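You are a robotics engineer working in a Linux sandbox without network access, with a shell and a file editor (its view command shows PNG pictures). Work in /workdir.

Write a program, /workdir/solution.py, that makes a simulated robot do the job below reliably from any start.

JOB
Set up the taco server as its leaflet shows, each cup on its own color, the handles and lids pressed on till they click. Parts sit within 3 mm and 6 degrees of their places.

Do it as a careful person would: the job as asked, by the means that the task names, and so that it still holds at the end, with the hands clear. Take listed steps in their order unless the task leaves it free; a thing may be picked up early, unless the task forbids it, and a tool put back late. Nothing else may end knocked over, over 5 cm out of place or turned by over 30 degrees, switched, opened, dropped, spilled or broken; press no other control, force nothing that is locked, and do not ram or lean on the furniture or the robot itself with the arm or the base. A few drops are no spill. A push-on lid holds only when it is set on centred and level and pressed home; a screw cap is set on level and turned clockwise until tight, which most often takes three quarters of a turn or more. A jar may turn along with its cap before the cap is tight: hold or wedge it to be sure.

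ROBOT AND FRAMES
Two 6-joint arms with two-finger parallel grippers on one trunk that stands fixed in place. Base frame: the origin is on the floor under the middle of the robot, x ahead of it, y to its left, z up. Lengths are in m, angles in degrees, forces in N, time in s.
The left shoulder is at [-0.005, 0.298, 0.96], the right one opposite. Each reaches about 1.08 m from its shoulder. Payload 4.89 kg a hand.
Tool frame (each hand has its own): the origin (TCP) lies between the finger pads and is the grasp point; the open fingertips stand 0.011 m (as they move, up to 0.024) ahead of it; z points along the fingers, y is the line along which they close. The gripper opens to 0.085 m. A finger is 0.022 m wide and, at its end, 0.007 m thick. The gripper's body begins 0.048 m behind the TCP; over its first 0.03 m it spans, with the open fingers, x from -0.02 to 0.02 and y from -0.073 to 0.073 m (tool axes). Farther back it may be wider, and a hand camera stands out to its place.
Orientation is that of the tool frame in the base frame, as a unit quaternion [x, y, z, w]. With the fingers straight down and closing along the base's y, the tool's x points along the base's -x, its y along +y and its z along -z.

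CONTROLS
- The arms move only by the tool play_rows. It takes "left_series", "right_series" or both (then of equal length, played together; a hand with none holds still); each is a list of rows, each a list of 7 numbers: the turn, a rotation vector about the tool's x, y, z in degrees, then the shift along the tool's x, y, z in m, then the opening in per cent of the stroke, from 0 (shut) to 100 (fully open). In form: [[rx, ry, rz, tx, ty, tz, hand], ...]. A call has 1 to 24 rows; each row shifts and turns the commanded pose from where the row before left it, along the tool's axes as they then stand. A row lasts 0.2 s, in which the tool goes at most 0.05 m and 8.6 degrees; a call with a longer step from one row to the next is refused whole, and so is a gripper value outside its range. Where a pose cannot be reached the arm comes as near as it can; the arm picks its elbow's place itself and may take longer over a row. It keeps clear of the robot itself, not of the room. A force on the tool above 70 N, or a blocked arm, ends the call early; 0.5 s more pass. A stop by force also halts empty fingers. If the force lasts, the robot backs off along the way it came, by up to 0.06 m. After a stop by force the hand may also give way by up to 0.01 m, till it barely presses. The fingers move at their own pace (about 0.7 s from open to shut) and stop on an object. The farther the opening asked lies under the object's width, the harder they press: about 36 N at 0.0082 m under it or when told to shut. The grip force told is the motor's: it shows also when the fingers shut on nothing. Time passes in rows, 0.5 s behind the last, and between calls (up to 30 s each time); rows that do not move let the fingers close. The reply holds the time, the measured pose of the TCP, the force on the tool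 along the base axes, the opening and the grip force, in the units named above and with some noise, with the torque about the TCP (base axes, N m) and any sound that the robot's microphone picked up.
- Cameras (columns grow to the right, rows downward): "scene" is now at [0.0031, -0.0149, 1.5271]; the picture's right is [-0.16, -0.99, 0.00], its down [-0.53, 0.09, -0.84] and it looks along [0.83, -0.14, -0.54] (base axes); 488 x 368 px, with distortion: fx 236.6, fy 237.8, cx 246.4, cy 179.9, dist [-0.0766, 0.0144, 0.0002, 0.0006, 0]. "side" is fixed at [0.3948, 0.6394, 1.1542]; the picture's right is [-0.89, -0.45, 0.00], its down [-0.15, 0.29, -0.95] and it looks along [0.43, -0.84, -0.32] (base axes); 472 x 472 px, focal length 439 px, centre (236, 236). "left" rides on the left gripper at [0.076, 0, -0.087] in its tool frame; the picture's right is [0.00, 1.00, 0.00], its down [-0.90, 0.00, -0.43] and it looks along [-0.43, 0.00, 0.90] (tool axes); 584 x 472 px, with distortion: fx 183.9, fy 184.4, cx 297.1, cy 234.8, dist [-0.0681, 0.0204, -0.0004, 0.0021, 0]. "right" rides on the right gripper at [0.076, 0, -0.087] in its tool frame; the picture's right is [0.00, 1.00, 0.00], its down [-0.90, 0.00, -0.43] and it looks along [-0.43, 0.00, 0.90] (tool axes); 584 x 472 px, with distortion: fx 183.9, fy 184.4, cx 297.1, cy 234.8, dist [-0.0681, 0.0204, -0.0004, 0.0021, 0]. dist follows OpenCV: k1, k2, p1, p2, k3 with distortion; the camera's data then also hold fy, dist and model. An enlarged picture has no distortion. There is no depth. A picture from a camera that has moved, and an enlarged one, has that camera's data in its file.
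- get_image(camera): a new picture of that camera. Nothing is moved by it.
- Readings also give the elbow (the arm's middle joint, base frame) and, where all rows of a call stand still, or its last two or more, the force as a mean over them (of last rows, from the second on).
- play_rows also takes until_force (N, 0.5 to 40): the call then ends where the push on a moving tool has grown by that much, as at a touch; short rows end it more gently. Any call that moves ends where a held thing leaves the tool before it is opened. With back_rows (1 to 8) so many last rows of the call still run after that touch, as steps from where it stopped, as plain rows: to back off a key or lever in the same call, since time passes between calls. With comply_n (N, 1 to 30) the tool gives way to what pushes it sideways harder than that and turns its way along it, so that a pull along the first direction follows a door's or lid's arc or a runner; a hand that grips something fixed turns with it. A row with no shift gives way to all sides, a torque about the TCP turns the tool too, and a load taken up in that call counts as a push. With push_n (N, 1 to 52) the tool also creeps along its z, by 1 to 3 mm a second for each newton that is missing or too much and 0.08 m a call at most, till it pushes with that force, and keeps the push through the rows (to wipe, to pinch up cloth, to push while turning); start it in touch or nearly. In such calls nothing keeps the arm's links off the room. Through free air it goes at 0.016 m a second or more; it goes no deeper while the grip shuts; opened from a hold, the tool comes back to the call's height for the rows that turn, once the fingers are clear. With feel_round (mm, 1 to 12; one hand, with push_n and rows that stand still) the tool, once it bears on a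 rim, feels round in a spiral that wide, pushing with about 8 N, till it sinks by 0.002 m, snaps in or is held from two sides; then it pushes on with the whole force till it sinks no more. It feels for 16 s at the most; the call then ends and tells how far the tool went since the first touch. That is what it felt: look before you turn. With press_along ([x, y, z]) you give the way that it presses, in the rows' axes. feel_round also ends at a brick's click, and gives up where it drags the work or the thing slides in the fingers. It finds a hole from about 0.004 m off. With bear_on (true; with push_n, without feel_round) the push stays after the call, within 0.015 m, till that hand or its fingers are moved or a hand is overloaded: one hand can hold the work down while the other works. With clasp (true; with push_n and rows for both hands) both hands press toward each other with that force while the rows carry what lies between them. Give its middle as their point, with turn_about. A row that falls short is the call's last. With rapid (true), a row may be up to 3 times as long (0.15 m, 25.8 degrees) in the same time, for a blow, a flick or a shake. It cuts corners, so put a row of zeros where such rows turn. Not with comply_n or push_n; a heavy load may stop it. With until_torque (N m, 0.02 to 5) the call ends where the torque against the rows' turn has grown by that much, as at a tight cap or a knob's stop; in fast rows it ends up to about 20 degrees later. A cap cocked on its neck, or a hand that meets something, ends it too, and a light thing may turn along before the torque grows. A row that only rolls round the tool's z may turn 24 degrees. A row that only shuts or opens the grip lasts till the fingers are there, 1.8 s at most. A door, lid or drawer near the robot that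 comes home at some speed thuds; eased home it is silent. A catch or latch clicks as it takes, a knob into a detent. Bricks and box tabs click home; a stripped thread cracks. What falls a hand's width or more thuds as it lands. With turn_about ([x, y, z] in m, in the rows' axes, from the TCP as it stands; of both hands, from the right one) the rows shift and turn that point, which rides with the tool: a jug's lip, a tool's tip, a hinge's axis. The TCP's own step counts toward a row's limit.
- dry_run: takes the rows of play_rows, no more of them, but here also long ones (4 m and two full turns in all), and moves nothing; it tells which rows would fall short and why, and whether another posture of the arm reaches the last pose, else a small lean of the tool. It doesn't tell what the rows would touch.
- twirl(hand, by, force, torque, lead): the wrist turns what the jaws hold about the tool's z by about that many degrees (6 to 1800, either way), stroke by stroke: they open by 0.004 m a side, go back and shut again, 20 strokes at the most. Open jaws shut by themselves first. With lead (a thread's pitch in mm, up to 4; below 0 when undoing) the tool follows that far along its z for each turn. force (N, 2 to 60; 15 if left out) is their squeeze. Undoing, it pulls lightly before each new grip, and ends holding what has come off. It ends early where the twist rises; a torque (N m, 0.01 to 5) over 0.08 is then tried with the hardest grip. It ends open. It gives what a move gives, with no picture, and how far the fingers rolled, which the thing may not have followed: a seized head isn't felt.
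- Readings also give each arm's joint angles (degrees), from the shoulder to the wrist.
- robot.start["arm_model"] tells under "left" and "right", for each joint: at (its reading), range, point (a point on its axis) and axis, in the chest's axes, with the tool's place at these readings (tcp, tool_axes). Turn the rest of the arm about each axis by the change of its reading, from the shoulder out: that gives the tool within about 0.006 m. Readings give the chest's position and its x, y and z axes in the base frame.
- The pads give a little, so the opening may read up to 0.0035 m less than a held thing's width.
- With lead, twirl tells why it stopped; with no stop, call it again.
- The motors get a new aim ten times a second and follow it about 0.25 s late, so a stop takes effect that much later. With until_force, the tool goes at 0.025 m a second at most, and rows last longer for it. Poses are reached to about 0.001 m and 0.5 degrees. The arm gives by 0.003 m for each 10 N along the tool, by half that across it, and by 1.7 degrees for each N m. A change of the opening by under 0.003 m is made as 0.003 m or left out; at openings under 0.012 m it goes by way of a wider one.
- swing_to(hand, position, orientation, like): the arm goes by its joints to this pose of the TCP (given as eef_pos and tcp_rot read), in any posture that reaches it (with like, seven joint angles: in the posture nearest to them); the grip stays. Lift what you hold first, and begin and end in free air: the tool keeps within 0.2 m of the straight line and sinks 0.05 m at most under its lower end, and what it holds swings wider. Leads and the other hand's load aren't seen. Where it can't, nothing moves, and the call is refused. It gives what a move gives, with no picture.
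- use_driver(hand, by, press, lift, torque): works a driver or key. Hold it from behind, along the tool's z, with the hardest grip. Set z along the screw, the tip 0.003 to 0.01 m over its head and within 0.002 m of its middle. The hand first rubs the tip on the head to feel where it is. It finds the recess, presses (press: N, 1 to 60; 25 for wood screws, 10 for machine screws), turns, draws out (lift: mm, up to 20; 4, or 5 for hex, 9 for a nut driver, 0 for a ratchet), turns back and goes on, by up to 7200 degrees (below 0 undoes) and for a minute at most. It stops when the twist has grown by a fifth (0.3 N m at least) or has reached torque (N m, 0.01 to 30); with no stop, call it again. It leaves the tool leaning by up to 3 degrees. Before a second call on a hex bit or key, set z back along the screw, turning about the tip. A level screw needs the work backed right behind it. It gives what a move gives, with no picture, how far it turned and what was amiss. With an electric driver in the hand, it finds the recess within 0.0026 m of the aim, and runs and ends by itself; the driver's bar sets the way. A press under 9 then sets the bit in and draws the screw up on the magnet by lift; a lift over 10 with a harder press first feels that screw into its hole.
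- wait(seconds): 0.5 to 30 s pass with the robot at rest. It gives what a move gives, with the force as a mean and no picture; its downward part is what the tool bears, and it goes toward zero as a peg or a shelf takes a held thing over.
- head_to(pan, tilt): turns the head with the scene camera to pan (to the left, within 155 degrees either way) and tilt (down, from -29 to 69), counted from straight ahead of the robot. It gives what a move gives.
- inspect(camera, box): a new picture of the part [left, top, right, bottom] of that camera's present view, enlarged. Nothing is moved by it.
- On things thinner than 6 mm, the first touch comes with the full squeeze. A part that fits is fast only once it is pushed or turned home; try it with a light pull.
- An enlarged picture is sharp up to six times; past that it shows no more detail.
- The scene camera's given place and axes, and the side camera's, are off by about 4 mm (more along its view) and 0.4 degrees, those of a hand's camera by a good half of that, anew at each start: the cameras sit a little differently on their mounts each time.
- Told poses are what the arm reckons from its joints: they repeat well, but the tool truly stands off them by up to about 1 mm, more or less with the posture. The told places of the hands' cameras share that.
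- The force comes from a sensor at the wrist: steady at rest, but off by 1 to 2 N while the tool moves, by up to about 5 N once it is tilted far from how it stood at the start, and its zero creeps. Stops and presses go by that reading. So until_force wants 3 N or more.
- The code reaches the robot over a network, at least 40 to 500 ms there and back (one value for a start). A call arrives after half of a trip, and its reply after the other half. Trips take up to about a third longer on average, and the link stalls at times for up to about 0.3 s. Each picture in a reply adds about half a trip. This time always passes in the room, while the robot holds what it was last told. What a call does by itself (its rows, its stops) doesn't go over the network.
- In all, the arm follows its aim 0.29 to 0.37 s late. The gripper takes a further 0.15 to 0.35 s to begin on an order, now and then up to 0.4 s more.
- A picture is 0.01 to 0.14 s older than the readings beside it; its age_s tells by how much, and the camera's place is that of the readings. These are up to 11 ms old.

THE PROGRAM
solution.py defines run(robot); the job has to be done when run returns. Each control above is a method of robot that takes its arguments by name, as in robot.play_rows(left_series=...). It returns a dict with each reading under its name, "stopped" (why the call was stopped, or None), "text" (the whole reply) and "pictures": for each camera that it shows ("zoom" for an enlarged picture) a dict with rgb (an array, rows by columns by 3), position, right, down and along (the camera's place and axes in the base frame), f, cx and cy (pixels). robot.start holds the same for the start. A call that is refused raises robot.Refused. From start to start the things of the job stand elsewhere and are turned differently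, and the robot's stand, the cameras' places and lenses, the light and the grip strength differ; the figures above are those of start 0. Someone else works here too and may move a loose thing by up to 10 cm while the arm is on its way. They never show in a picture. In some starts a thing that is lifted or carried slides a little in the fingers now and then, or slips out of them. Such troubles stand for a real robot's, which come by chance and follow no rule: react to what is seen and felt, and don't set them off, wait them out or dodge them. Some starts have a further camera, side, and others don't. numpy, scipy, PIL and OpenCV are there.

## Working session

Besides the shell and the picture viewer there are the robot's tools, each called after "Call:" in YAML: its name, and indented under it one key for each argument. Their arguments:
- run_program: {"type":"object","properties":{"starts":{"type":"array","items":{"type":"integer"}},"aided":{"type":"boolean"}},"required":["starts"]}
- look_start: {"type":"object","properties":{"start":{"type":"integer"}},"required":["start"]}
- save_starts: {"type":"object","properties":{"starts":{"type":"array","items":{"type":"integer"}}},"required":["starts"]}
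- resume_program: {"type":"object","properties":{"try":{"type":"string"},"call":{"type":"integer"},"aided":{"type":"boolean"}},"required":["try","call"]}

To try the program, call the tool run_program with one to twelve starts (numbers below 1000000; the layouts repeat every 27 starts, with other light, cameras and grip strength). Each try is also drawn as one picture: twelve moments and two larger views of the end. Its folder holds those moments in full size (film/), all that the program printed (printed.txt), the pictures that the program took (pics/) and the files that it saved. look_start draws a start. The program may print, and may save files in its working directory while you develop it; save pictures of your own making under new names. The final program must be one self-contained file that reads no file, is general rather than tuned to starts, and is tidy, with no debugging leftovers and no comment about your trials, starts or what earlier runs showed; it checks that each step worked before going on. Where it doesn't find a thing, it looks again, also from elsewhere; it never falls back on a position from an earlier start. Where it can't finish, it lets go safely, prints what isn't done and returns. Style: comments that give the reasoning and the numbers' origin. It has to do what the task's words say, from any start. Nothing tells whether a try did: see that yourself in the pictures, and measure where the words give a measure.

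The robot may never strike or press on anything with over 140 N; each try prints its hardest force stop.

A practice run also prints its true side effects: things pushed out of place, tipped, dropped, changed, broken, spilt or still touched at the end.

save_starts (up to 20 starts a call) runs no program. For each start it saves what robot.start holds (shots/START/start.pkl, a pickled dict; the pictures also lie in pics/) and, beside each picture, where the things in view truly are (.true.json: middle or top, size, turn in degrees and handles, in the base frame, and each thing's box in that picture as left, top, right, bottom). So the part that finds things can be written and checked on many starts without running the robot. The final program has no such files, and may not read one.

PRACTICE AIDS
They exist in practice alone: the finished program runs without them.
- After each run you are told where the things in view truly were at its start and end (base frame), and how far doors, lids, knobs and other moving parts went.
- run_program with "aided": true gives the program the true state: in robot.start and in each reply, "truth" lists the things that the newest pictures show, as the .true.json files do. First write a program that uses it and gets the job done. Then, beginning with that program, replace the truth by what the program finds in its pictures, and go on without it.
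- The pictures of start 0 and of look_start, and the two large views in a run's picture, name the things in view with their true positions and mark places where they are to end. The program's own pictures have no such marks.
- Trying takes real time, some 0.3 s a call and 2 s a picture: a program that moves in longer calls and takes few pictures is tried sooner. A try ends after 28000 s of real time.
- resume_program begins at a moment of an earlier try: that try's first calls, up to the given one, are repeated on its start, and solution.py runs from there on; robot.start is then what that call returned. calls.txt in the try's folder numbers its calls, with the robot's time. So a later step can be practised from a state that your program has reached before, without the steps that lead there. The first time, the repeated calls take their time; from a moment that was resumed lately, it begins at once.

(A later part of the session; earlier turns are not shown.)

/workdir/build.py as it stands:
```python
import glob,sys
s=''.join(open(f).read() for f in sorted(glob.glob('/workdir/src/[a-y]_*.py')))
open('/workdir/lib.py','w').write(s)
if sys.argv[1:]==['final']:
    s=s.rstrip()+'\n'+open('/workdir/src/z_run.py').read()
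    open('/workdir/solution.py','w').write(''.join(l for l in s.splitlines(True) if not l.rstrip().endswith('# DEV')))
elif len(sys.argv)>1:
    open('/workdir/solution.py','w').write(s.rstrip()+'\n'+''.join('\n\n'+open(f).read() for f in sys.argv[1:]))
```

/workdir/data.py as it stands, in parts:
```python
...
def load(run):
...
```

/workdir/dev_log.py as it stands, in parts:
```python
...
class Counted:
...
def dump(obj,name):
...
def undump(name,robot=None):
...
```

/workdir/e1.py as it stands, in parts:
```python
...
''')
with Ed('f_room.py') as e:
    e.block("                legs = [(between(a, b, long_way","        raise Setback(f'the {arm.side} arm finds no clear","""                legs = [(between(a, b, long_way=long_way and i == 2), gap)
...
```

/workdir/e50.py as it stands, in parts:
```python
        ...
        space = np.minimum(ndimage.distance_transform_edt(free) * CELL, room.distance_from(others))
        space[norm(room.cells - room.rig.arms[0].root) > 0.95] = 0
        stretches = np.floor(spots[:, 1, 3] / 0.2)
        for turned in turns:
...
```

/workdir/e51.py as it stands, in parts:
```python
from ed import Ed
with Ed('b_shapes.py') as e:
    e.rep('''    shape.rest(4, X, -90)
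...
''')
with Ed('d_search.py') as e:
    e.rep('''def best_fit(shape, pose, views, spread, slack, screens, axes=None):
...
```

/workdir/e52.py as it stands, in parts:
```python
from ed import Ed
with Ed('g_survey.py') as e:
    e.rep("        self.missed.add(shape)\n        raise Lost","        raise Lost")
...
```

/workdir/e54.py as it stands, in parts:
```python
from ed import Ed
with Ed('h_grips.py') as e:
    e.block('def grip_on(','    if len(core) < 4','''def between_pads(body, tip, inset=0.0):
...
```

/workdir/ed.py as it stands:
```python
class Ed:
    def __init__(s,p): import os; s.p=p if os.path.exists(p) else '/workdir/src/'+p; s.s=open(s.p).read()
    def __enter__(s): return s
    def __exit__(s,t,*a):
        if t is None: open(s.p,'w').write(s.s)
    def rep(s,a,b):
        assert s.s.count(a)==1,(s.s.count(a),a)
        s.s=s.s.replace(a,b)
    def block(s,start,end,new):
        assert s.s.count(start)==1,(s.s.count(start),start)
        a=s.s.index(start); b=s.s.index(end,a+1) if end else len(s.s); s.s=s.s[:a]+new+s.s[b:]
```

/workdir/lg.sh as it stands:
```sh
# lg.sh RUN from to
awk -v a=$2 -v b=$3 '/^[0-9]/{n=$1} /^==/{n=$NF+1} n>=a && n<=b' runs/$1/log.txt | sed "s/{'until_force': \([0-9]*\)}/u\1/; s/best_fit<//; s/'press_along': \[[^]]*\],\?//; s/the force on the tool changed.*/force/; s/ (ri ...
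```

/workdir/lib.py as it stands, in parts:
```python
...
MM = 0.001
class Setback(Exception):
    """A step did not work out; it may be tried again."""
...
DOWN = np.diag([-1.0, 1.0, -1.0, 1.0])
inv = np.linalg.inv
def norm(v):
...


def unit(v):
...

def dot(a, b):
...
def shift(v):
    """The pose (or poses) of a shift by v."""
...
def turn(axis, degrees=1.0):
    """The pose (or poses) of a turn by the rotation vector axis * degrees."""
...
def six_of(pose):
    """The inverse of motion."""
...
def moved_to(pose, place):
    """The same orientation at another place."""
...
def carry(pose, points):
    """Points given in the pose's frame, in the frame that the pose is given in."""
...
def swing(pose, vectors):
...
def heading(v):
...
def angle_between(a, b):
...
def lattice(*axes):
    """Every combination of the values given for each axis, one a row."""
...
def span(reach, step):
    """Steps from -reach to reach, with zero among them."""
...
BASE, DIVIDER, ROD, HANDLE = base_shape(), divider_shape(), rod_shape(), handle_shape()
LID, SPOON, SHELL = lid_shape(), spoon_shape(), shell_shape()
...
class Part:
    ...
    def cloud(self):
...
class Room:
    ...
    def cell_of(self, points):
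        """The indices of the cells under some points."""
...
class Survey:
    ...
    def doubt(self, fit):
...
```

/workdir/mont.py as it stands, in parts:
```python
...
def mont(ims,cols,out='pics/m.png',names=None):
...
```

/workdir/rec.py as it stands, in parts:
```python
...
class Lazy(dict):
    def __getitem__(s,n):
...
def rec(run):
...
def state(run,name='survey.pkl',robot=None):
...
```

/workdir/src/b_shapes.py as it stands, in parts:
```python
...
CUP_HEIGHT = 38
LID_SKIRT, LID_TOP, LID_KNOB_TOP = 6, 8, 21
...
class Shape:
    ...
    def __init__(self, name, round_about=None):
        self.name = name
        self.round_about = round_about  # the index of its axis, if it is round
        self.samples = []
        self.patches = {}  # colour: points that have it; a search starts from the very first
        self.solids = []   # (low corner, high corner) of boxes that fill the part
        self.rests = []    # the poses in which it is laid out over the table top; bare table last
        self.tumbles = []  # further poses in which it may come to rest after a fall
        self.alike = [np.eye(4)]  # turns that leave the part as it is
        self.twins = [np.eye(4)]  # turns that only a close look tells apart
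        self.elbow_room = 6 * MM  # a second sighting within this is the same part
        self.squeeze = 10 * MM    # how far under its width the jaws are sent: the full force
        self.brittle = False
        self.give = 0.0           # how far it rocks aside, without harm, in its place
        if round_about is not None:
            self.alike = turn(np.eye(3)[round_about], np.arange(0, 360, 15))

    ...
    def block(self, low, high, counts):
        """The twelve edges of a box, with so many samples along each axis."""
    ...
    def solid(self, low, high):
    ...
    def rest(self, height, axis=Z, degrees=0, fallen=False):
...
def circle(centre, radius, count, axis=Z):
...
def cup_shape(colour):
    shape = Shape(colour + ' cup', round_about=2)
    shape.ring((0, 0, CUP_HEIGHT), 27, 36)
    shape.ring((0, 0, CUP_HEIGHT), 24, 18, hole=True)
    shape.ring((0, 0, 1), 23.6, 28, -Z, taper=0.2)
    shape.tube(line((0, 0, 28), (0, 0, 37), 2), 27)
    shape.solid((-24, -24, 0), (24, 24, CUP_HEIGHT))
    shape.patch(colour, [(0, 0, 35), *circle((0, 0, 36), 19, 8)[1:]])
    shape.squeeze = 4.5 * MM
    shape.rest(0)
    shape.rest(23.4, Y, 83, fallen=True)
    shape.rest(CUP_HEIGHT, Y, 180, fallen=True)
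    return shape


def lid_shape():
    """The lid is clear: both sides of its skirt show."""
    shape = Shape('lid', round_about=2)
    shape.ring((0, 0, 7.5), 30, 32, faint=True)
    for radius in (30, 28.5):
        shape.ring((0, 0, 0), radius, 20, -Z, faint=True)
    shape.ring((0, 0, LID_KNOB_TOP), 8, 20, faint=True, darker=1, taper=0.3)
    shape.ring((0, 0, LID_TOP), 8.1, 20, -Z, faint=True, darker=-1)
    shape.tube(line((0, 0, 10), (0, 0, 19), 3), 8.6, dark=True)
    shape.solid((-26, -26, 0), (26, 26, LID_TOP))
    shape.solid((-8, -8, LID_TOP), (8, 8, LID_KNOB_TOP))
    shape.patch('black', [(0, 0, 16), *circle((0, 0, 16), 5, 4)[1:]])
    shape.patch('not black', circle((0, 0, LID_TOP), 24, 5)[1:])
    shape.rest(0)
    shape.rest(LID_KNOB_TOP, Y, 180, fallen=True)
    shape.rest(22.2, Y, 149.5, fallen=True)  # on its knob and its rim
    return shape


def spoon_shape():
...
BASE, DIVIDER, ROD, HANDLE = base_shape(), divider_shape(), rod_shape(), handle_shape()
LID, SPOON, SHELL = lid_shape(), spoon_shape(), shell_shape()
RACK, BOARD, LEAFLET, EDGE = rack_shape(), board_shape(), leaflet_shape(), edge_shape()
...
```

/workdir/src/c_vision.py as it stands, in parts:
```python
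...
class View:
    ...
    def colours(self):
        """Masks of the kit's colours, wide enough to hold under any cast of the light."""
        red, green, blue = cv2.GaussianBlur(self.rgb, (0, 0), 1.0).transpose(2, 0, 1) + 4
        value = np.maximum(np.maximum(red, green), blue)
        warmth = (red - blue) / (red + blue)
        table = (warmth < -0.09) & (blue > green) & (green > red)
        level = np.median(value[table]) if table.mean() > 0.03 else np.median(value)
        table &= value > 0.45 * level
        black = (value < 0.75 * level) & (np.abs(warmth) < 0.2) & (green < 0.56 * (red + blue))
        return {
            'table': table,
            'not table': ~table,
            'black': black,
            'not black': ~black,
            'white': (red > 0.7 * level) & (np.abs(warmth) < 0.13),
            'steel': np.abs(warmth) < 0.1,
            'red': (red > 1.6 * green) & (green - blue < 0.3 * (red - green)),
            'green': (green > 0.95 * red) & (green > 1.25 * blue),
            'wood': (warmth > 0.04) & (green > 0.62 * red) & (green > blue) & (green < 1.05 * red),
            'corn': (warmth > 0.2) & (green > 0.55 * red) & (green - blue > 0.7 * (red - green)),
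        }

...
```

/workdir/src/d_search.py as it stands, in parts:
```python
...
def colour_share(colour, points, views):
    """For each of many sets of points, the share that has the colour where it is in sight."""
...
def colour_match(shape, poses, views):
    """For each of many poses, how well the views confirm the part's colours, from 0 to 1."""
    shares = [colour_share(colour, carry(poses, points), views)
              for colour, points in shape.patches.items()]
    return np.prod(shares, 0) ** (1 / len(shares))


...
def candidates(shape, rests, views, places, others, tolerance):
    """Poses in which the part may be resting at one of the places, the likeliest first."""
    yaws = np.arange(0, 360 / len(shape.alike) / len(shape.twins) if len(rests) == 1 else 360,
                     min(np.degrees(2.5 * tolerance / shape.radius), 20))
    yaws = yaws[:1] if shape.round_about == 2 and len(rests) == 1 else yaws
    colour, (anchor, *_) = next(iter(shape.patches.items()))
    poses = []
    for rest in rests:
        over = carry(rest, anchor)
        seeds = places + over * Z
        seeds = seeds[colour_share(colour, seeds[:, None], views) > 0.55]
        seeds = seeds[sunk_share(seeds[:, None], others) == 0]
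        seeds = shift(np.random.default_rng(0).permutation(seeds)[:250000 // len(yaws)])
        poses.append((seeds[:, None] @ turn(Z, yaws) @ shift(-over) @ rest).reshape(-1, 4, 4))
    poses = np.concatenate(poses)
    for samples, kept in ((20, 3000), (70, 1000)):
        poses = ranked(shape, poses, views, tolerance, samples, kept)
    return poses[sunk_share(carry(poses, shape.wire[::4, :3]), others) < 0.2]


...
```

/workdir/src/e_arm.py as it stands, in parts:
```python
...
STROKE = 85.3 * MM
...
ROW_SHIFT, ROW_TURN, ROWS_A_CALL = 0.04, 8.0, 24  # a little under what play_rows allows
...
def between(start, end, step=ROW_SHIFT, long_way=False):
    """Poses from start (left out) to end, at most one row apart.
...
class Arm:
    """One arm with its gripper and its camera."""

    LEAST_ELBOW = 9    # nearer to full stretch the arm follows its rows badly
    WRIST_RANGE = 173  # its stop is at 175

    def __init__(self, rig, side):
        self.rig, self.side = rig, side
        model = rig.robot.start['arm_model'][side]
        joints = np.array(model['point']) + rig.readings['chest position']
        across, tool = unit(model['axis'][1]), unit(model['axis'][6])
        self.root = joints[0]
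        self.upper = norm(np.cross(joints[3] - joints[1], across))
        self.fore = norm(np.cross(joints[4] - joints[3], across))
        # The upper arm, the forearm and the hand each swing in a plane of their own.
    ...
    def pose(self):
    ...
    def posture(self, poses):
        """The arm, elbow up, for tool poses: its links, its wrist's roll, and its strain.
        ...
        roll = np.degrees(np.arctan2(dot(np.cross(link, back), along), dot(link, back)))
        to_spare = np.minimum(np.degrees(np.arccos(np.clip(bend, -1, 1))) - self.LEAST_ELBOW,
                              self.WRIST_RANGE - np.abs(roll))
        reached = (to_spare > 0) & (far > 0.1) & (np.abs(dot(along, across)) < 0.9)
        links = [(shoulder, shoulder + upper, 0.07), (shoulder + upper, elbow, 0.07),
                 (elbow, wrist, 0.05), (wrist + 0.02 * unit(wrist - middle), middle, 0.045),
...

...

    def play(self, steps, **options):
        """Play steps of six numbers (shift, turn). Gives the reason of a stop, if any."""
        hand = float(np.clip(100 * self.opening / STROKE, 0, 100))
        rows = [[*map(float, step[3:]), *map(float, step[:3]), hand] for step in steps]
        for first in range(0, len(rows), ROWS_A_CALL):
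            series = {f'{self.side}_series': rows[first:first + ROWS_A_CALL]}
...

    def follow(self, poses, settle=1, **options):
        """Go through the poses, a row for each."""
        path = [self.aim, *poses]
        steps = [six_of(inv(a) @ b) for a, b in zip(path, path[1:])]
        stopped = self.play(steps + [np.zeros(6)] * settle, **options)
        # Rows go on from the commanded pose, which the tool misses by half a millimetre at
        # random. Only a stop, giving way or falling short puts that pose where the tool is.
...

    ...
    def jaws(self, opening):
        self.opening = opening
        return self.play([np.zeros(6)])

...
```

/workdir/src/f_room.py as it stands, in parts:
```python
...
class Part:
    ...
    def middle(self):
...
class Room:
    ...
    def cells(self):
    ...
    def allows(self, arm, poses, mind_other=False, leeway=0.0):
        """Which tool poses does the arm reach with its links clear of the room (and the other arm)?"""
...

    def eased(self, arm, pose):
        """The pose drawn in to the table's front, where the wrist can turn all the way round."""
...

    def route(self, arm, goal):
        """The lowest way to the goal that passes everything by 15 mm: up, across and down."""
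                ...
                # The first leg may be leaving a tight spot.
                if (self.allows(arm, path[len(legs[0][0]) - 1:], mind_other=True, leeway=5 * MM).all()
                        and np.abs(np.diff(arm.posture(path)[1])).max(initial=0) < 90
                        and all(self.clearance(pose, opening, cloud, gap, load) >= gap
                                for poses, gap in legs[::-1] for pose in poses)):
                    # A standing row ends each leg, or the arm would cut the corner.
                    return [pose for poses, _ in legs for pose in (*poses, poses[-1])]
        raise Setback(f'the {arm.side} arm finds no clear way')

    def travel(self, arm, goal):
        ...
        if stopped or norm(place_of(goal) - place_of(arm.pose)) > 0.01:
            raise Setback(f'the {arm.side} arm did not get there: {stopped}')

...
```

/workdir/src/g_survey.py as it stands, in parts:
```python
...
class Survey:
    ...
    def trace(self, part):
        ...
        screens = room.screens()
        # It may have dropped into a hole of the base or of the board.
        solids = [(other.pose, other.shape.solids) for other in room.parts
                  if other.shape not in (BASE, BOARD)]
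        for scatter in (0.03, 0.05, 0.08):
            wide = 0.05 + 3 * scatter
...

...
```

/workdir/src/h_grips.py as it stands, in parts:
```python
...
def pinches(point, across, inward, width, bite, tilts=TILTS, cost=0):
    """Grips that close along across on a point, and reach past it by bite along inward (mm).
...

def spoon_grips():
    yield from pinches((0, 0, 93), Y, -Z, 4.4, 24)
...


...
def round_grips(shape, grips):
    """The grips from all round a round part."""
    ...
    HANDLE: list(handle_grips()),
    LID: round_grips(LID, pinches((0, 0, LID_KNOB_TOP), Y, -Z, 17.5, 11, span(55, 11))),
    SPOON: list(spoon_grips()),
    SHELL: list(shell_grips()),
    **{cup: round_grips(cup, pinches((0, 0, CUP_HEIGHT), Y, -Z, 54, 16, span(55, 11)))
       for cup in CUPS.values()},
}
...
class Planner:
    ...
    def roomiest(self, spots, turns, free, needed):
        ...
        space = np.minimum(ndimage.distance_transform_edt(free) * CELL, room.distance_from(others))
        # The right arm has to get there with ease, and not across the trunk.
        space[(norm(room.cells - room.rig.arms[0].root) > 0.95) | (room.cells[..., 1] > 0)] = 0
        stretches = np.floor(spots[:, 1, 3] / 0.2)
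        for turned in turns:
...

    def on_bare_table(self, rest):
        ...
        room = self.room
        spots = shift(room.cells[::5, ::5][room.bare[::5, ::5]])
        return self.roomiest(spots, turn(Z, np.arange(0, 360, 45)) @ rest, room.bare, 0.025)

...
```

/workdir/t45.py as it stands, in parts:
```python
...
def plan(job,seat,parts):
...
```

View /workdir/pics/m.png

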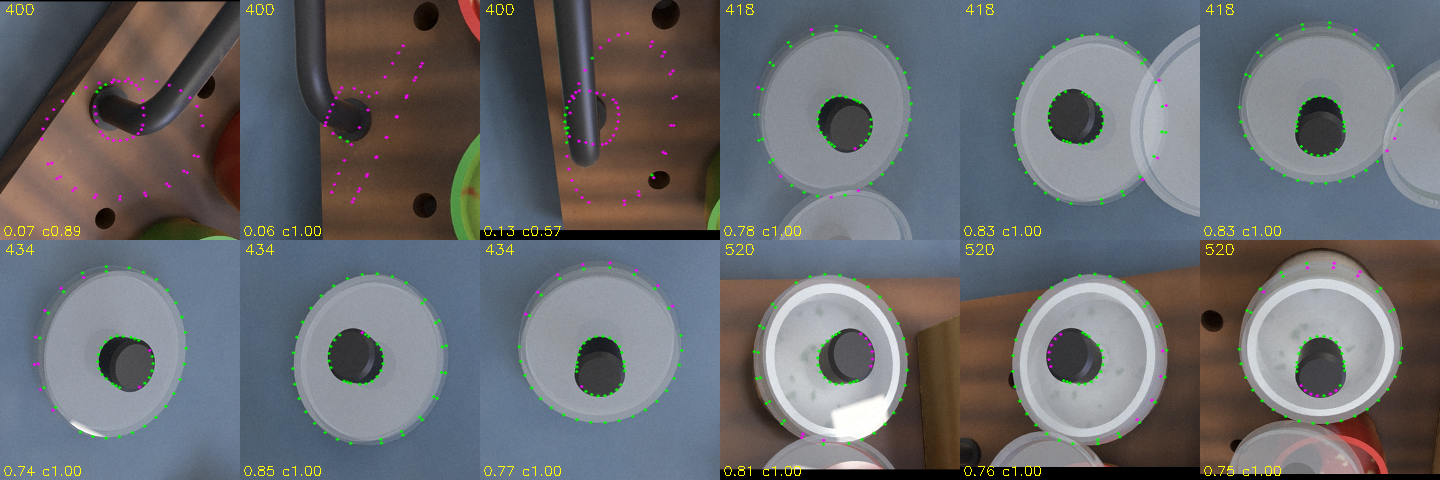

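```bash
cd /workdir && cat show.py; python3 - <<'EOF'
from rec import *
V,F=rec('026_start65'); print([(n,dict.__getitem__(V,n)['cam'][0]) for n in V if 370<n<495])
EOF
bash lg.sh 026_start65 370 378 100 | grep -v fit
```

```text
# show.py RUN n1 n2 ... : views with the last fit of each shape drawn in
from rec import *
V,F=rec(sys.argv[1]); ims=[]; ns=[int(a) for a in sys.argv[3:]]
for n in ns:
    v=V[n]; best={}
    for f in F:
        for m,pose in f['views']:
            if m==n and (f['shape'] not in best or f['score']>best[f['shape']][0]['score']+.04): best[f['shape']]=(f,pose)
    im=np.ascontiguousarray(v.rgb.astype(np.uint8))
    for f,pose in best.values():
        v.pose=pose; tr=Trace(SHAPES[f['shape']],f['pose'],v,2*MM,f['screens']); h=tr.pull(np.zeros(len(tr.points)),.6*MM)[2]
        for q,a in zip(tr.pixels,h): cv2.circle(im,(int(q[0]*16),int(q[1]*16)),18,(0,255,0) if a>.5 else (255,0,255),-1,cv2.LINE_AA,4)
    ims.append(im)
mont(ims,int(sys.argv[2]),names=ns)
[(371, 'r'), (382, 'r'), (384, 'r'), (386, 'r'), (388, 'r'), (390, 'r'), (391, 's'), (393, 'r'), (395, 'r'), (397, 'r'), (398, 's'), (400, 'r'), (402, 'r'), (404, 'r'), (406, 'r'), (408, 'r'), (409, 's'), (411, 'r'), (413, 'r'), (415, 'r'), (416, 's'), (418, 'r'), (420, 'r'), (422, 'r'), (424, 'r'), (426, 'r'), (427, 's'), (429, 'r'), (431, 'r'), (433, 'r'), (434, 's'), (436, 's'), (437, 's'), (438, 's'), (439, 's'), (440, 's'), (441, 's'), (442, 's'), (443, 's'), (444, 's'), (446, 'r'), (448, 'r'), (450, 'r'), (452, 'r'), (454, 'r'), (456, 'r'), (458, 'r'), (461, 'r'), (463, 'r'), (464, 's'), (466, 'r'), (472, 'r'), (473, 's'), (478, 'r'), (479, 's'), (486, 'r')]
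== lid 369
>> lid tilt 0 at [ .893 -.757 .751] seat(r w18 t11>11 c4) 2s
370 r 18 39.3 [.8855, -.7488, .8247] F [.5, -.4, -.2] w .0331 .1 
372 r 4 34.6 [.8853, -.7487, .8257] F [.3, .0, .0] w .0293 .1 
373 r 4 34.6 u10 [.8912, -.7556, .7764] F [.8, -.2, .3] w .0293 .0 
374 r 1 8.8 [.8912, -.7557, .7763] F [.3, -.1, .4] w .0175 33.9 
375 r 5 8.8 [.8913, -.7559, .8012] F [.5, .2, -.5] w .0175 33.3 
376 r 11 29.9 [.7401, -.5088, .8563] F [.3, -.5, .1] w .0261 .2 
377 r 3 3.6 [.7401, -.5088, .8563] F [.2, -.5, .0] w .0261 .1 
!! Trying again: DROP lid.
378 r 4 3.6 [.7401, -.5089, .8563] F [.4, -.8, .3] w .0261 .0 
```

```bash
cd /workdir && python3 - <<'EOF'
from rec import *
V,F=rec('026_start65'); ns=[390,408,426,448,486,500]
ns=[min(V,key=lambda m:abs(m-n)) for n in ns]
mont([cv2.resize(V[n].rgb.astype(np.uint8),(438,354)) for n in ns],3,out='pics/m.png',names=ns)
EOF
```

```text
(no output)
```

View /workdir/pics/m.png

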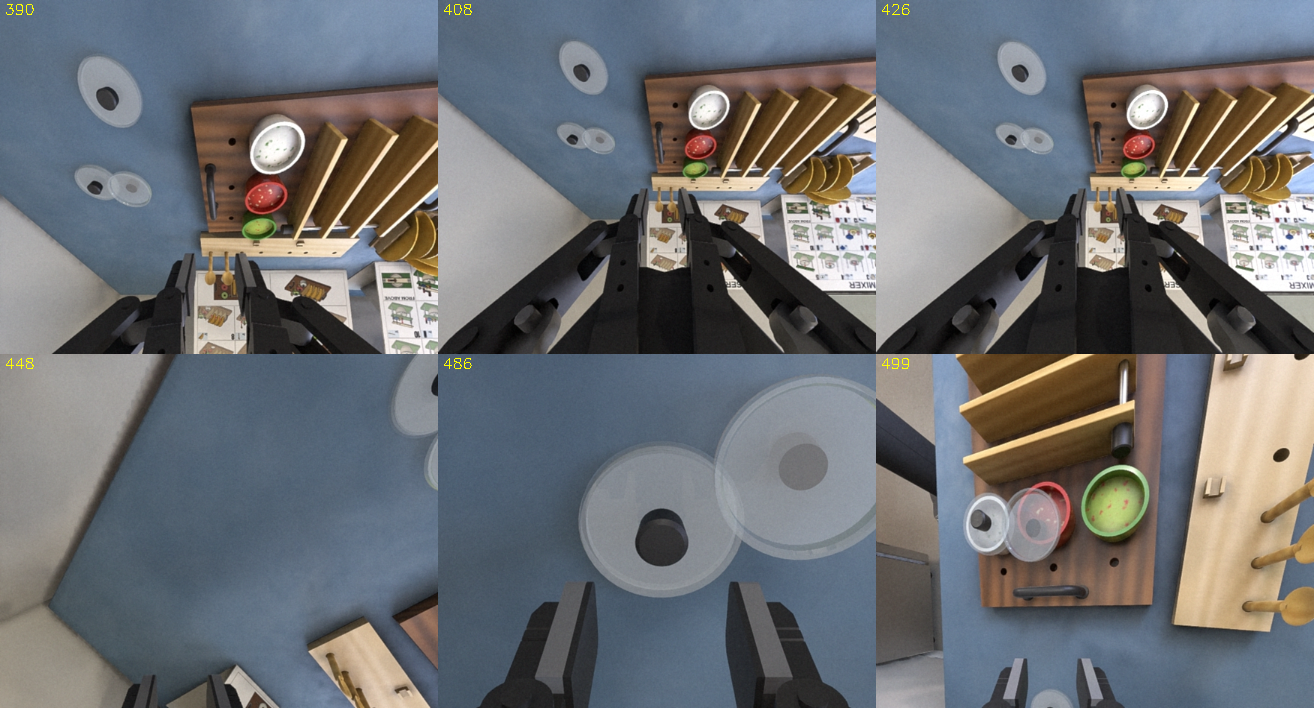

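```bash
cd /workdir && cat > e55.py <<'EOF'
from ed import Ed
with Ed('e_arm.py') as e:
    e.rep('''    WRIST_RANGE = 173  # its stop is at 175
''','''    WRIST_RANGE = 173  # its stop is at 175
    WRIST_FOLD = 269   # the first wrist joint's stop is at 273
    LEAST_SKEW = 18    # the wrist locks where the tool comes parallel to the elbow's axis
''')
    e.rep('''        to_spare = np.minimum(np.degrees(np.arccos(np.clip(bend, -1, 1))) - self.LEAST_ELBOW,
                              self.WRIST_RANGE - np.abs(roll))
        reached = (to_spare > 0) & (far > 0.1) & (np.abs(dot(along, across)) < 0.9)
''','''        bend = np.degrees(np.arccos(np.clip(bend, -1, 1)))
        fold = 90 + bend + np.degrees(np.arctan2(link[..., 2], dot(link, out)) - rise)
        skew = 90 - np.abs(angle_between(along, across) - 90)
        to_spare = np.min([bend - self.LEAST_ELBOW, self.WRIST_RANGE - np.abs(roll),
                           self.WRIST_FOLD - fold, skew - self.LEAST_SKEW], 0)
        reached = (to_spare > 0) & (far > 0.1)
''')
with Ed('f_room.py') as e:
    e.block('    def eased(','    def route(','''    def passable(self, arm, path):
        """Can the arm follow these poses without its wrist running into a stop?"""
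        return (self.allows(arm, path, mind_other=True, leeway=5 * MM).all()
                and np.abs(np.diff(arm.posture(path)[1])).max(initial=0) < 90)

    def eased(self, arm, pose):
        """The pose drawn in to the table's front and no steeper than 45 degrees: there it can turn round."""
        along = swing(pose, Z)
        righted = turn(unit(np.cross(along, -Z)), max(angle_between(along, -Z) - 45, 0)) @ pose
        poses = moved_to(turn(Z, span(90, 10)) @ righted, (0.68, 0.6 * arm.root[1], pose[2, 3]))
        poses = poses[np.argsort(np.abs(arm.posture(poses)[1] - 0.8 * arm.posture(pose)[1]))]
        return next((each for each in poses if self.passable(arm, between(pose, each))), poses[0])

''')
    e.rep('''                if (self.allows(arm, path[len(legs[0][0]) - 1:], mind_other=True, leeway=5 * MM).all()
                        and np.abs(np.diff(arm.posture(path)[1])).max(initial=0) < 90
''','''                if (self.passable(arm, path[len(legs[0][0]) - 1:])
''')
    e.rep("raise Setback(f'the {arm.side} arm did not get there: {stopped}')","raise Setback(stopped or f'the {arm.side} arm did not get there')")
with Ed('b_shapes.py') as e:
    e.rep('''    shape.rest(22.2, Y, 149.5, fallen=True)  # on its knob and its rim
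''','''    shape.rest(22.2, Y, 149.5, fallen=True)  # on its knob and its rim
    shape.rest(26, Y, 60, fallen=True)       # leaning; left alone like that, it falls right way up
    shape.upturned = {'black': 'grey'}
''')
    e.rep('''        self.solids = []   #''','''        self.upturned = {}  # colour: what it looks like when the part lies upside down
        self.solids = []   #''')
    e.rep('''    shape.solid((-8, -8, LID_TOP), (8, 8, LID_KNOB_TOP))
''','''    shape.solid((-8, -8, LID_TOP), (8, 8, LID_KNOB_TOP))
    shape.body = np.vstack([shape.body, *[circle(z * Z, 30, 90) * MM for z in range(0, LID_TOP, 2)]])
''')
    e.rep('''    shape.solid((-24, -24, 0), (24, 24, CUP_HEIGHT))
''','''    shape.solid((-24, -24, 0), (24, 24, CUP_HEIGHT))
    shape.body = np.vstack([shape.body, *[circle(z * Z, min(23.6 + z / 8, 27), 90) * MM
                                          for z in range(0, CUP_HEIGHT, 2)]])
''')
with Ed('c_vision.py') as e:
    e.rep('''            'not black': ~black,
''','''            'not black': ~black,
            'grey': black | ((value < 1.35 * level) & (np.abs(warmth) < 0.07)),
''')
with Ed('d_search.py') as e:
    e.rep('''    shares = [colour_share(colour, carry(poses, points), views)
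              for colour, points in shape.patches.items()]
    return np.prod(shares, 0) ** (1 / len(shares))
''','''    match, upturned = np.ones(len(poses)), poses[:, 2, 2] < 0
    for colour, points in shape.patches.items():
        for these, shown in ((~upturned, colour), (upturned, shape.upturned.get(colour, colour))):
            match[these] *= colour_share(shown, carry(poses[these], points), views)
    return match ** (1 / len(shape.patches))
''')
    e.rep('''        seeds = seeds[colour_share(colour, seeds[:, None], views) > 0.55]
''','''        shown = shape.upturned.get(colour, colour) if rest[2, 2] < 0 else colour
        seeds = seeds[colour_share(shown, seeds[:, None], views) > 0.55]
''')
with Ed('h_grips.py') as e:
    e.rep('''def spoon_grips():''','''def cup_grips():
    """The cup is widest in its top 10 mm. Taken from below, it can be turned onto its side."""
    yield from pinches((0, 0, CUP_HEIGHT), Y, -Z, 54, 16, span(55, 11))
    yield from pinches((0, 0, CUP_HEIGHT - 10), Y, Z, 54, 6, (-55, -45, 45, 55))


def lid_grips():
    yield from pinches((0, 0, LID_KNOB_TOP), Y, -Z, 17.5, 11, span(55, 11))
    yield from pinches((0, 0, 2), Y, Z, 60, 8, (-62, -55, -45, 45, 55, 62))  # by the rim, to turn it over


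def spoon_grips():''')
    e.rep("round_grips(LID, pinches((0, 0, LID_KNOB_TOP), Y, -Z, 17.5, 11, span(55, 11)))","round_grips(LID, lid_grips())")
    e.rep('''round_grips(cup, pinches((0, 0, CUP_HEIGHT), Y, -Z, 54, 16, span(55, 11)))
       for cup''','''round_grips(cup, cup_grips()) for cup''')
with Ed('g_survey.py') as e:
    e.rep('''        # It may have dropped into a hole of the base or of the board.
        solids = [(other.pose, other.shape.solids) for other in room.parts
                  if other.shape not in (BASE, BOARD)]
''','''        # It may have dropped into a hole of the base or of the board, but it is none of its fellows.
        fellow = [shape.bounds + [[-4 * MM], [4 * MM]]]
        solids = [(other.pose, fellow if other.shape is shape else other.shape.solids)
                  for other in room.parts if other.shape not in (BASE, BOARD)]
''')
EOF
python3 e55.py && cat > dev_dry.py <<'EOF'
def run(robot):
    robot=Counted(robot); job=undump('/workdir/runs/026_start14/job105.pkl',robot); room=job.room; arm=job.rig.arms[0]; out=[]
    for y,yaw,pitch,spin in lattice(np.arange(-.8,.31,.1),(-60,-45,-30,-15,0,15,30,45,60),(0,),(90,-90)):
        goal=shift((.575,y,.742))@turn(Z,yaw)@turn(Y,-90+pitch)@turn(Z,spin)@DOWN@shift(-.05*Z)
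        if not room.allows(arm,goal): continue
        try: path=[arm.aim,*room.route(arm,goal)]
        except Setback as e: out.append(((y,yaw,spin),goal,'NOWAY')); continue
        keep=[path[0]]+[p for i,p in enumerate(path) if i and (np.allclose(p,path[i-1]) or i%4==0)]
        rows=[six_of(inv(a)@b) for a,b in zip(keep,keep[1:])]
        try: r=robot.dry_run(right_series=[[*map(float,s[3:]),*map(float,s[:3]),25.] for s in rows])
        except robot.Refused as e: r={'text':'REFUSED'}
        out.append(((y,yaw,spin),goal,r['text'],keep))
    pickle.dump(out,open('dry.pkl','wb'))
EOF
python3 build.py dev_log.py dev_dry.py
```

```text
(no output)
```

Call:
resume_program:
  try: "026_start14"
  call: 105

```text
start 14: the program ran to its end; ended at 257 s after 41 calls; force stops 0; side effects: none; picture: runs/028_start14/film.png
truly, at the start (base frame, m): taco server base middle [0.77, -0.323, 0.75], turned -88.0 degrees; rack divider middle [0.72, -0.006, 0.77], turned -90.0 degrees; rack divider middle [0.72, -0.042, 0.77], turned -90.0 degrees; rack divider middle [0.72, -0.078, 0.77], turned -90.0 degrees; rack divider middle [0.72, -0.114, 0.77], turned -90.0 degrees; taco shell middle [0.716, 0.063, 0.767], turned -89.0 degrees; taco shell middle [0.902, -0.063, 0.775], turned -86.0 degrees; taco shell middle [0.934, -0.115, 0.775], turned -83.0 degrees; tie rod middle [0.908, -0.34, 0.766], turned -180.0 degrees; guacamole cup middle [0.685, -0.543, 0.759], turned -141.0 degrees; dip spoon middle [0.948, -0.4, 0.79], turned -90.0 degrees; salsa cup middle [0.793, -0.73, 0.759], turned 127.0 degrees; dip spoon middle [0.948, -0.435, 0.79], turned -90.0 degrees; sour cream cup middle [0.665, -0.646, 0.759], turned 142.0 degrees;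 dip spoon middle [0.948, -0.47, 0.79], turned -90.0 degrees; carrying handle middle [0.993, -0.299, 0.765], turned 7.0 degrees
truly, at the end (base frame, m): taco server base middle [0.77, -0.323, 0.75], turned -88.0 degrees; rack divider middle [0.59, -0.443, 0.743], turned -24.0 degrees; rack divider middle [0.72, -0.042, 0.77], turned -90.0 degrees; rack divider middle [0.72, -0.078, 0.77], turned -90.0 degrees; rack divider middle [0.72, -0.114, 0.77], turned -90.0 degrees; taco shell middle [0.716, 0.063, 0.767], turned -89.0 degrees; taco shell middle [0.902, -0.063, 0.775], turned -86.0 degrees; taco shell middle [0.934, -0.115, 0.775], turned -83.0 degrees; tie rod middle [0.908, -0.34, 0.766], turned -180.0 degrees; guacamole cup middle [0.685, -0.543, 0.759], turned -141.0 degrees; dip spoon middle [0.948, -0.4, 0.79], turned -90.0 degrees; salsa cup middle [0.793, -0.73, 0.759], turned 127.0 degrees; dip spoon middle [0.948, -0.435, 0.79], turned -90.0 degrees; sour cream cup middle [0.665, -0.646, 0.759], turned 142.0 degrees; dip spoon middle [0.948, -0.47, 0.79], turned -90.0 degrees; carrying handle middle [0.993, -0.299, 0.765], turned 7.0 degrees
```

```bash
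cd /workdir && cat > t48.py <<'EOF'
from rec import *
import re
job=state('026_start14','job105.pkl'); arm=job.rig.arms[0]
for k,goal,text,*keep in pickle.load(open(f'runs/{sys.argv[1]}/dry.pkl','rb')):
    m=re.search(r'\(row (\d+): ([^;]*);[^;]*',text); L=arm.posture(goal)[0]
    s='ok' if 'short' not in text and len(text)>8 else text[:7]
    if m: s=m[0][1:].replace("the arm would meet ","").replace(' degrees','')+' of %d'%(len(keep[0])-1)
    print('%.1f %d %d'%tuple(k),L[3][0][:2],L[4][1][:2],s)
EOF
python3 t48.py 028_start14
```

```text
-0.4 60 90 [ 0.32 -0.75] [ 0.43 -0.65] ok
-0.4 60 -90 [ 0.32 -0.75] [ 0.43 -0.65] NOWAY
-0.2 -30 90 [ 0.41 -0.17] [ 0.32 -0.05] row 6: the robot's body; short by 0.007 m and 2.0 of 8
-0.2 -30 -90 [ 0.41 -0.17] [ 0.32 -0.05] row 7: the robot's body; short by 0.004 m and 2.0 of 9
-0.1 -15 90 [ 0.39 -0.13] [ 0.29 -0.02] ok
-0.1 -15 -90 [ 0.39 -0.13] [ 0.29 -0.02] ok
-0.0 -60 90 [0.54 0.16] [0.43 0.25] row 5: the robot's body; short by 0.042 m and 8.0 of 8
-0.0 -60 -90 [0.54 0.16] [0.43 0.25] row 11: the robot's body; short by 0.03 m and 16.0 of 13
-0.0 -15 90 [ 0.41 -0.02] [0.29 0.08] ok
-0.0 -15 -90 [ 0.41 -0.02] [0.29 0.08] ok
-0.0 0 90 [ 0.39 -0.1 ] [ 0.28 -0.  ] ok
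-0.0 0 -90 [ 0.39 -0.1 ] [ 0.28 -0.  ] ok
0.1 -15 90 [0.42 0.09] [0.29 0.18] row 7: the robot's body; short by 0.02 m and 4.0 of 9
0.1 -15 -90 [0.42 0.09] [0.29 0.18] row 7: the robot's body; short by 0.011 m and 2.0 of 9
0.1 0 90 [0.4  0.01] [0.28 0.1 ] ok
0.1 0 -90 [0.4  0.01] [0.28 0.1 ] ok
0.1 15 90 [ 0.4  -0.08] [0.29 0.02] ok
0.1 15 -90 [ 0.4  -0.08] [0.29 0.02] ok
0.1 30 90 [ 0.41 -0.16] [ 0.32 -0.05] ok
0.1 30 -90 [ 0.41 -0.16] [ 0.32 -0.05] ok
0.1 60 90 [ 0.48 -0.29] [ 0.43 -0.15] ok
0.1 60 -90 [ 0.48 -0.29] [ 0.43 -0.15] ok
0.2 0 90 [0.41 0.12] [0.28 0.2 ] ok
0.2 0 -90 [0.41 0.12] [0.28 0.2 ] ok
0.2 15 90 [0.41 0.04] [0.29 0.12] ok
0.2 15 -90 [0.41 0.04] [0.29 0.12] ok
0.2 30 90 [ 0.43 -0.05] [0.32 0.05] ok
0.2 30 -90 [ 0.43 -0.05] [0.32 0.05] ok
0.2 45 90 [ 0.46 -0.12] [ 0.37 -0.01] ok
0.2 45 -90 [ 0.46 -0.12] [ 0.37 -0.01] ok
0.2 60 90 [ 0.5  -0.18] [ 0.43 -0.05] ok
0.2 60 -90 [ 0.5  -0.18] [ 0.43 -0.05] ok
0.3 0 90 [0.41 0.23] [0.28 0.3 ] row 10: the robot's body; short by 0.009 m and 0.0 of 10
0.3 0 -90 [0.41 0.23] [0.28 0.3 ] row 10: the robot's body; short by 0.009 m and 0.0 of 10
0.3 15 90 [0.42 0.15] [0.29 0.22] ok
0.3 15 -90 [0.42 0.15] [0.29 0.22] ok
0.3 30 90 [0.44 0.07] [0.32 0.15] ok
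0.3 30 -90 [0.44 0.07] [0.32 0.15] ok
0.3 45 90 [ 0.47 -0.01] [0.37 0.09] ok
0.3 45 -90 [ 0.47 -0.01] [0.37 0.09] ok
0.3 60 90 [ 0.52 -0.07] [0.43 0.05] ok
0.3 60 -90 [ 0.52 -0.07] [0.43 0.05] ok
```

```bash
cd /workdir && cat > t49.py <<'EOF'
from rec import *
job=state('026_start14','job105.pkl'); arm=job.rig.arms[0]; R={True:[],False:[]}
print([a.planes for a in job.rig.arms],arm.hand_length,arm.wrist_link)
for k,goal,text,*keep in pickle.load(open(f'runs/028_start14/dry.pkl','rb')):
    if not keep: continue
    P=np.concatenate([between(a,b) for a,b in zip(keep[0],keep[0][1:])]); e,w,_=arm.posture(P)[0][2]; d=[]
    for back in (.1,.14,.18):
        p=carry(P,-back*Z); u=unit(e-w); s=np.clip(dot(p-w,u),0,1); d.append(norm(p-w-s[:,None]*u).min())
    R['short' in text].append(d)
for k,v in R.items(): print(k,(np.sort(np.array(v),0)*1e3).round()[:9].T)
EOF
python3 t49.py
```

```text
[array([0.14, 0.01, 0.13]), array([-0.14, -0.01, -0.13])] 0.24206759426560687 0.09998189739378589
True [[ 58.  58.  90.  90. 111. 112. 117. 119.]
 [ 54.  54.  84.  84. 110. 111. 114. 114.]
 [ 75.  75.  96.  96. 121. 121. 123. 124.]]
False [[ 82.  82.  84.  84. 111. 111. 114. 114. 118.]
 [ 72.  72.  76.  76.  97.  97. 101. 101. 108.]
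 [ 84.  84.  88.  88.  98.  98. 103. 103. 111.]]
```

```bash
cd /workdir && python3 -c "
import pickle
print([o[2] for o in pickle.load(open('runs/028_start14/dry.pkl','rb'))][0])" && cat > e56.py <<'EOF'
from ed import Ed
with Ed('e_arm.py') as e:
    e.rep('''        reached = (to_spare > 0) & (far > 0.1)
''','''        # With the wrist folded, the gripper may come round to the forearm.
        palm, forearm = tcp - 0.1 * along - wrist, unit(elbow - wrist)
        apart = norm(palm - np.maximum(dot(palm, forearm), 0)[..., None] * forearm)
        reached = (to_spare > 0) & (far > 0.1) & (apart > 0.13)
''')
    e.rep('''    def play(self, steps, **options):
        """Play steps of six numbers (shift, turn). Gives the reason of a stop, if any."""
        hand = float(np.clip(100 * self.opening / STROKE, 0, 100))
        rows = [[*map(float, step[3:]), *map(float, step[:3]), hand] for step in steps]
        for first''','''    def rows(self, poses):
        """The rows that lead through the poses."""
        hand = float(np.clip(100 * self.opening / STROKE, 0, 100))
        steps = [six_of(inv(a) @ b).round(9).tolist() for a, b in zip([self.aim, *poses], poses)]
        return [[*step[3:], *step[:3], hand] for step in steps]

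    def manages(self, path):
        """Does the robot agree that it can follow a path? Only a steeply tilted hand leaves doubt."""
        if path[:, 2, 2].max() < -0.5:
            return True
        rows = self.rows(path[::-(len(path) // ROWS_A_CALL + 1)][::-1])
        return 'would fall short' not in self.rig.robot.dry_run(**{f'{self.side}_series': rows})['text']

    def play(self, poses, **options):
        """Play a row for each pose. Gives the reason of a stop, if any."""
        rows = self.rows(poses)
        for first''')
    e.rep('''        steps = [six_of(inv(a) @ b) for a, b in zip(path, path[1:])]
        stopped = self.play(steps + [np.zeros(6)] * settle, **options)
''','''        stopped = self.play(path[1:] + path[-1:] * settle, **options)
''')
    e.rep('''        """Go through the poses, a row for each."""''','''        """Go through the poses, and stand still for some rows at the end."""''')
    e.rep("return self.play([np.zeros(6)])","return self.play([self.aim])")
with Ed('f_room.py') as e:
    e.rep('''for pose in poses)):
''','''for pose in poses)
                        and arm.manages(path)):
''')
with Ed('h_grips.py') as e:
    e.rep('''        # The right arm has to get there with ease, and not across the trunk.
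        space[(norm(room.cells - room.rig.arms[0].root) > 0.95) | (room.cells[..., 1] > 0)] = 0
''','''        space[norm(room.cells - room.rig.arms[0].root) > 0.95] = 0
''')
    e.rep('''        spots = shift(room.cells[::5, ::5][room.bare[::5, ::5]])
''','''        own = room.bare & (room.cells[..., 1] < room.base.middle[1] + 0.35)  # this kit's end of the table
        spots = shift(room.cells[::5, ::5][own[::5, ::5]])
''')
EOF
python3 e56.py && python3 build.py && cat > t50.py <<'EOF'
from t45 import *
import glob,re
Arm.manages=lambda *a:True
def first(run,shape):
    for f in sorted(glob.glob(f'runs/{run}/job*.pkl'),key=lambda f:int(re.findall(r'job(\d+)',f)[0])):
        job=state(run,f.split('/')[-1]); seat=next((s for st in job.steps for s in st if not s.part),None)
        if seat and seat.shape is shape: yield job,seat
for run in sys.argv[1:]:
    for shape in (DIVIDER,SHELL):
        L=list(first(run,shape))
        for job,seat in L[:1]+L[-1:]:
            room=job.room; part=[p for p in room.parts if p.shape is shape and not p.seated][0]; part.astray=True
            for a in job.rig.arms: a.held=None
            part.pose=room.base.pose@shift((.09,0,0) if shape is DIVIDER else (-.03,0,.056))@shape.tumbles[0]
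            print(run,shape.name,round(seat.pose[0,3]*1e3),*plan(job,seat,[part]),flush=True)
EOF
sed -i '/^print(sorted/d' t45.py; (timeout 570 python3 -u t50.py 023_start{0,1,11,5,7} >o1.txt 2>&1 & timeout 570 python3 -u t50.py 022_start{13,2,4,9} 026_start{14,15,16} >o2.txt 2>&1; wait); cat o1.txt o2.txt
```

```text
every row is in reach
023_start0 divider 20 edge90(r w52 t0>0 c143) [0.58 0.23] seat(r w6 t90>15 c78) 10s
023_start0 divider -24 edge90(r w52 t0>0 c143) [0.58 0.23] seat(r w6 t90>22 c87) 12s
023_start1 divider 20 edge90(r w52 t0>0 c143) [0.59 0.21] seat(r w6 t90>15 c79) 10s
023_start1 divider -112 edge90(r w52 t0>0 c143) [0.59 0.21] seat(r w6 t90>15 c79) 10s
023_start1 shell -90 edge80(r w54 t23>23 c148) [0.59 0.18] seat(r w34 t80>8 c36) 13s
023_start1 shell -46 edge80(r w54 t23>23 c148) [0.59 0.18] seat(r w34 t80>8 c81) 22s
023_start11 divider 20 edge90(r w52 t0>0 c141) [0.58 0.17] seat(r w6 t90>23 c134) 10s
023_start11 divider -112 edge90(r w52 t0>0 c141) [0.58 0.17] seat(r w6 t90>23 c133) 10s
023_start11 shell -90 edge80(r w54 t23>22 c148) [0.58 0.17] seat(r w34 t80>7 c36) 14s
023_start11 shell -46 edge80(r w54 t22>22 c148) [0.58 0.17] seat(r w34 t80>8 c81) 18s
023_start5 divider 20 edge90(r w52 t0>0 c143) [0.59 0.11] seat(r w6 t90>15 c96) 10s
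023_start5 divider -112 edge90(r w52 t0>0 c143) [0.59 0.11] seat(r w6 t90>15 c96) 10s
023_start5 shell -90 edge80(r w54 t22>22 c149) [0.59 0.13] seat(r w34 t80>7 c36) 12s
023_start5 shell -46 edge80(r w54 t22>22 c149) [0.59 0.17] seat(r w34 t80>7 c81) 19s
023_start7 divider 20 edge90(r w52 t0>0 c142) [ 0.59 -0.27] seat(l w6 t90>45 c274) 9s
023_start7 divider -112 edge90(r w52 t0>0 c142) [ 0.59 -0.27] seat(l w6 t90>15 c126) 10s
023_start7 shell -90 edge0(r w46 t20>80 c246) [0.58 0.03] seat(r w34 t0>0 c1) 11s
023_start7 shell -46 edge0(r w46 t20>80 c246) [0.58 0.03] seat(r w34 t0>0 c46) 13s
022_start13 divider 20 edge90(r w52 t0>0 c141) [0.58 0.21] seat(r w6 t90>15 c79) 10s
022_start13 divider -112 edge90(r w52 t0>0 c141) [0.58 0.21] seat(r w6 t90>15 c79) 10s
022_start2 divider 20 edge90(r w52 t0>0 c143) [0.58 0.13] seat(r w6 t90>15 c92) 9s
022_start2 divider -112 edge90(r w52 t0>0 c143) [0.58 0.13] seat(r w6 t90>15 c92) 10s
022_start4 divider 20 edge90(r w52 t0>0 c143) [0.59 0.21] seat(r w6 t90>15 c78) 11s
022_start4 divider -112 edge90(r w52 t0>0 c143) [0.59 0.22] seat(r w6 t90>15 c78) 11s
022_start9 divider 20 edge90(r w52 t0>0 c142) [ 0.58 -0.22] seat(l w6 t90>45 c210) 9s
022_start9 divider -112 edge90(r w52 t0>0 c142) [ 0.58 -0.22] seat(l w6 t90>15 c119) 9s
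026_start14 divider 20 edge90(r w52 t0>0 c143) [0.59 0.1 ] seat(r w6 t90>15 c102) 10s
Traceback (most recent call last):
  File "/workdir/t50.py", line 12, in <module>
    room=job.room; part=[p for p in room.parts if p.shape is shape and not p.seated][0]; part.astray=True
                        ~~~~~~~~~~~~~~~~~~~~~~~~~~~~~~~~~~~~~~~~~~~~~~~~~~~~~~~~~~~~^^^
IndexError: list index out of range
```

```bash
cd /workdir && cat > t51.py <<'EOF'
from rec import *
import re
ims=[]
for run in sys.argv[1:]:
    f=sorted(glob.glob(f'runs/{run}/job*.pkl'),key=lambda f:int(re.findall(r'job(\d+)',f)[0]))[0]
    room=state(run,f.split('/')[-1]).room
    im=np.dstack([room.bare*110,room.strange*200,room.bare*0]).astype(np.uint8)
    c=room.clutter; h=np.zeros(room.top.shape); np.maximum.at(h,room.cell_of(c),c[:,2]-.73); im[...,2]=np.clip(h*3000,0,255)
    for p in room.parts: im[room.cell_of(p.cloud())]=(255,255,255)
    ims.append(np.ascontiguousarray(im[260:55:-1,:80:-1,::-1])); print(room.front[:2,3].round(4).tolist(),heading(room.front[:3,0]))
mont(ims,3,out='pics/m.png',names=sys.argv[1:])
EOF
python3 t51.py 026_start{65,59,14,15,16}
```

```text
[0.5828, -0.3676] 0.00021039311067587048
[0.5819, -0.3272] -0.1385876800461438
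[0.5819, -0.3235] -0.03709250793967459
[0.5828, -0.3396] -0.441331112534578
[0.5823, -0.3372] -0.2060532232437877
```

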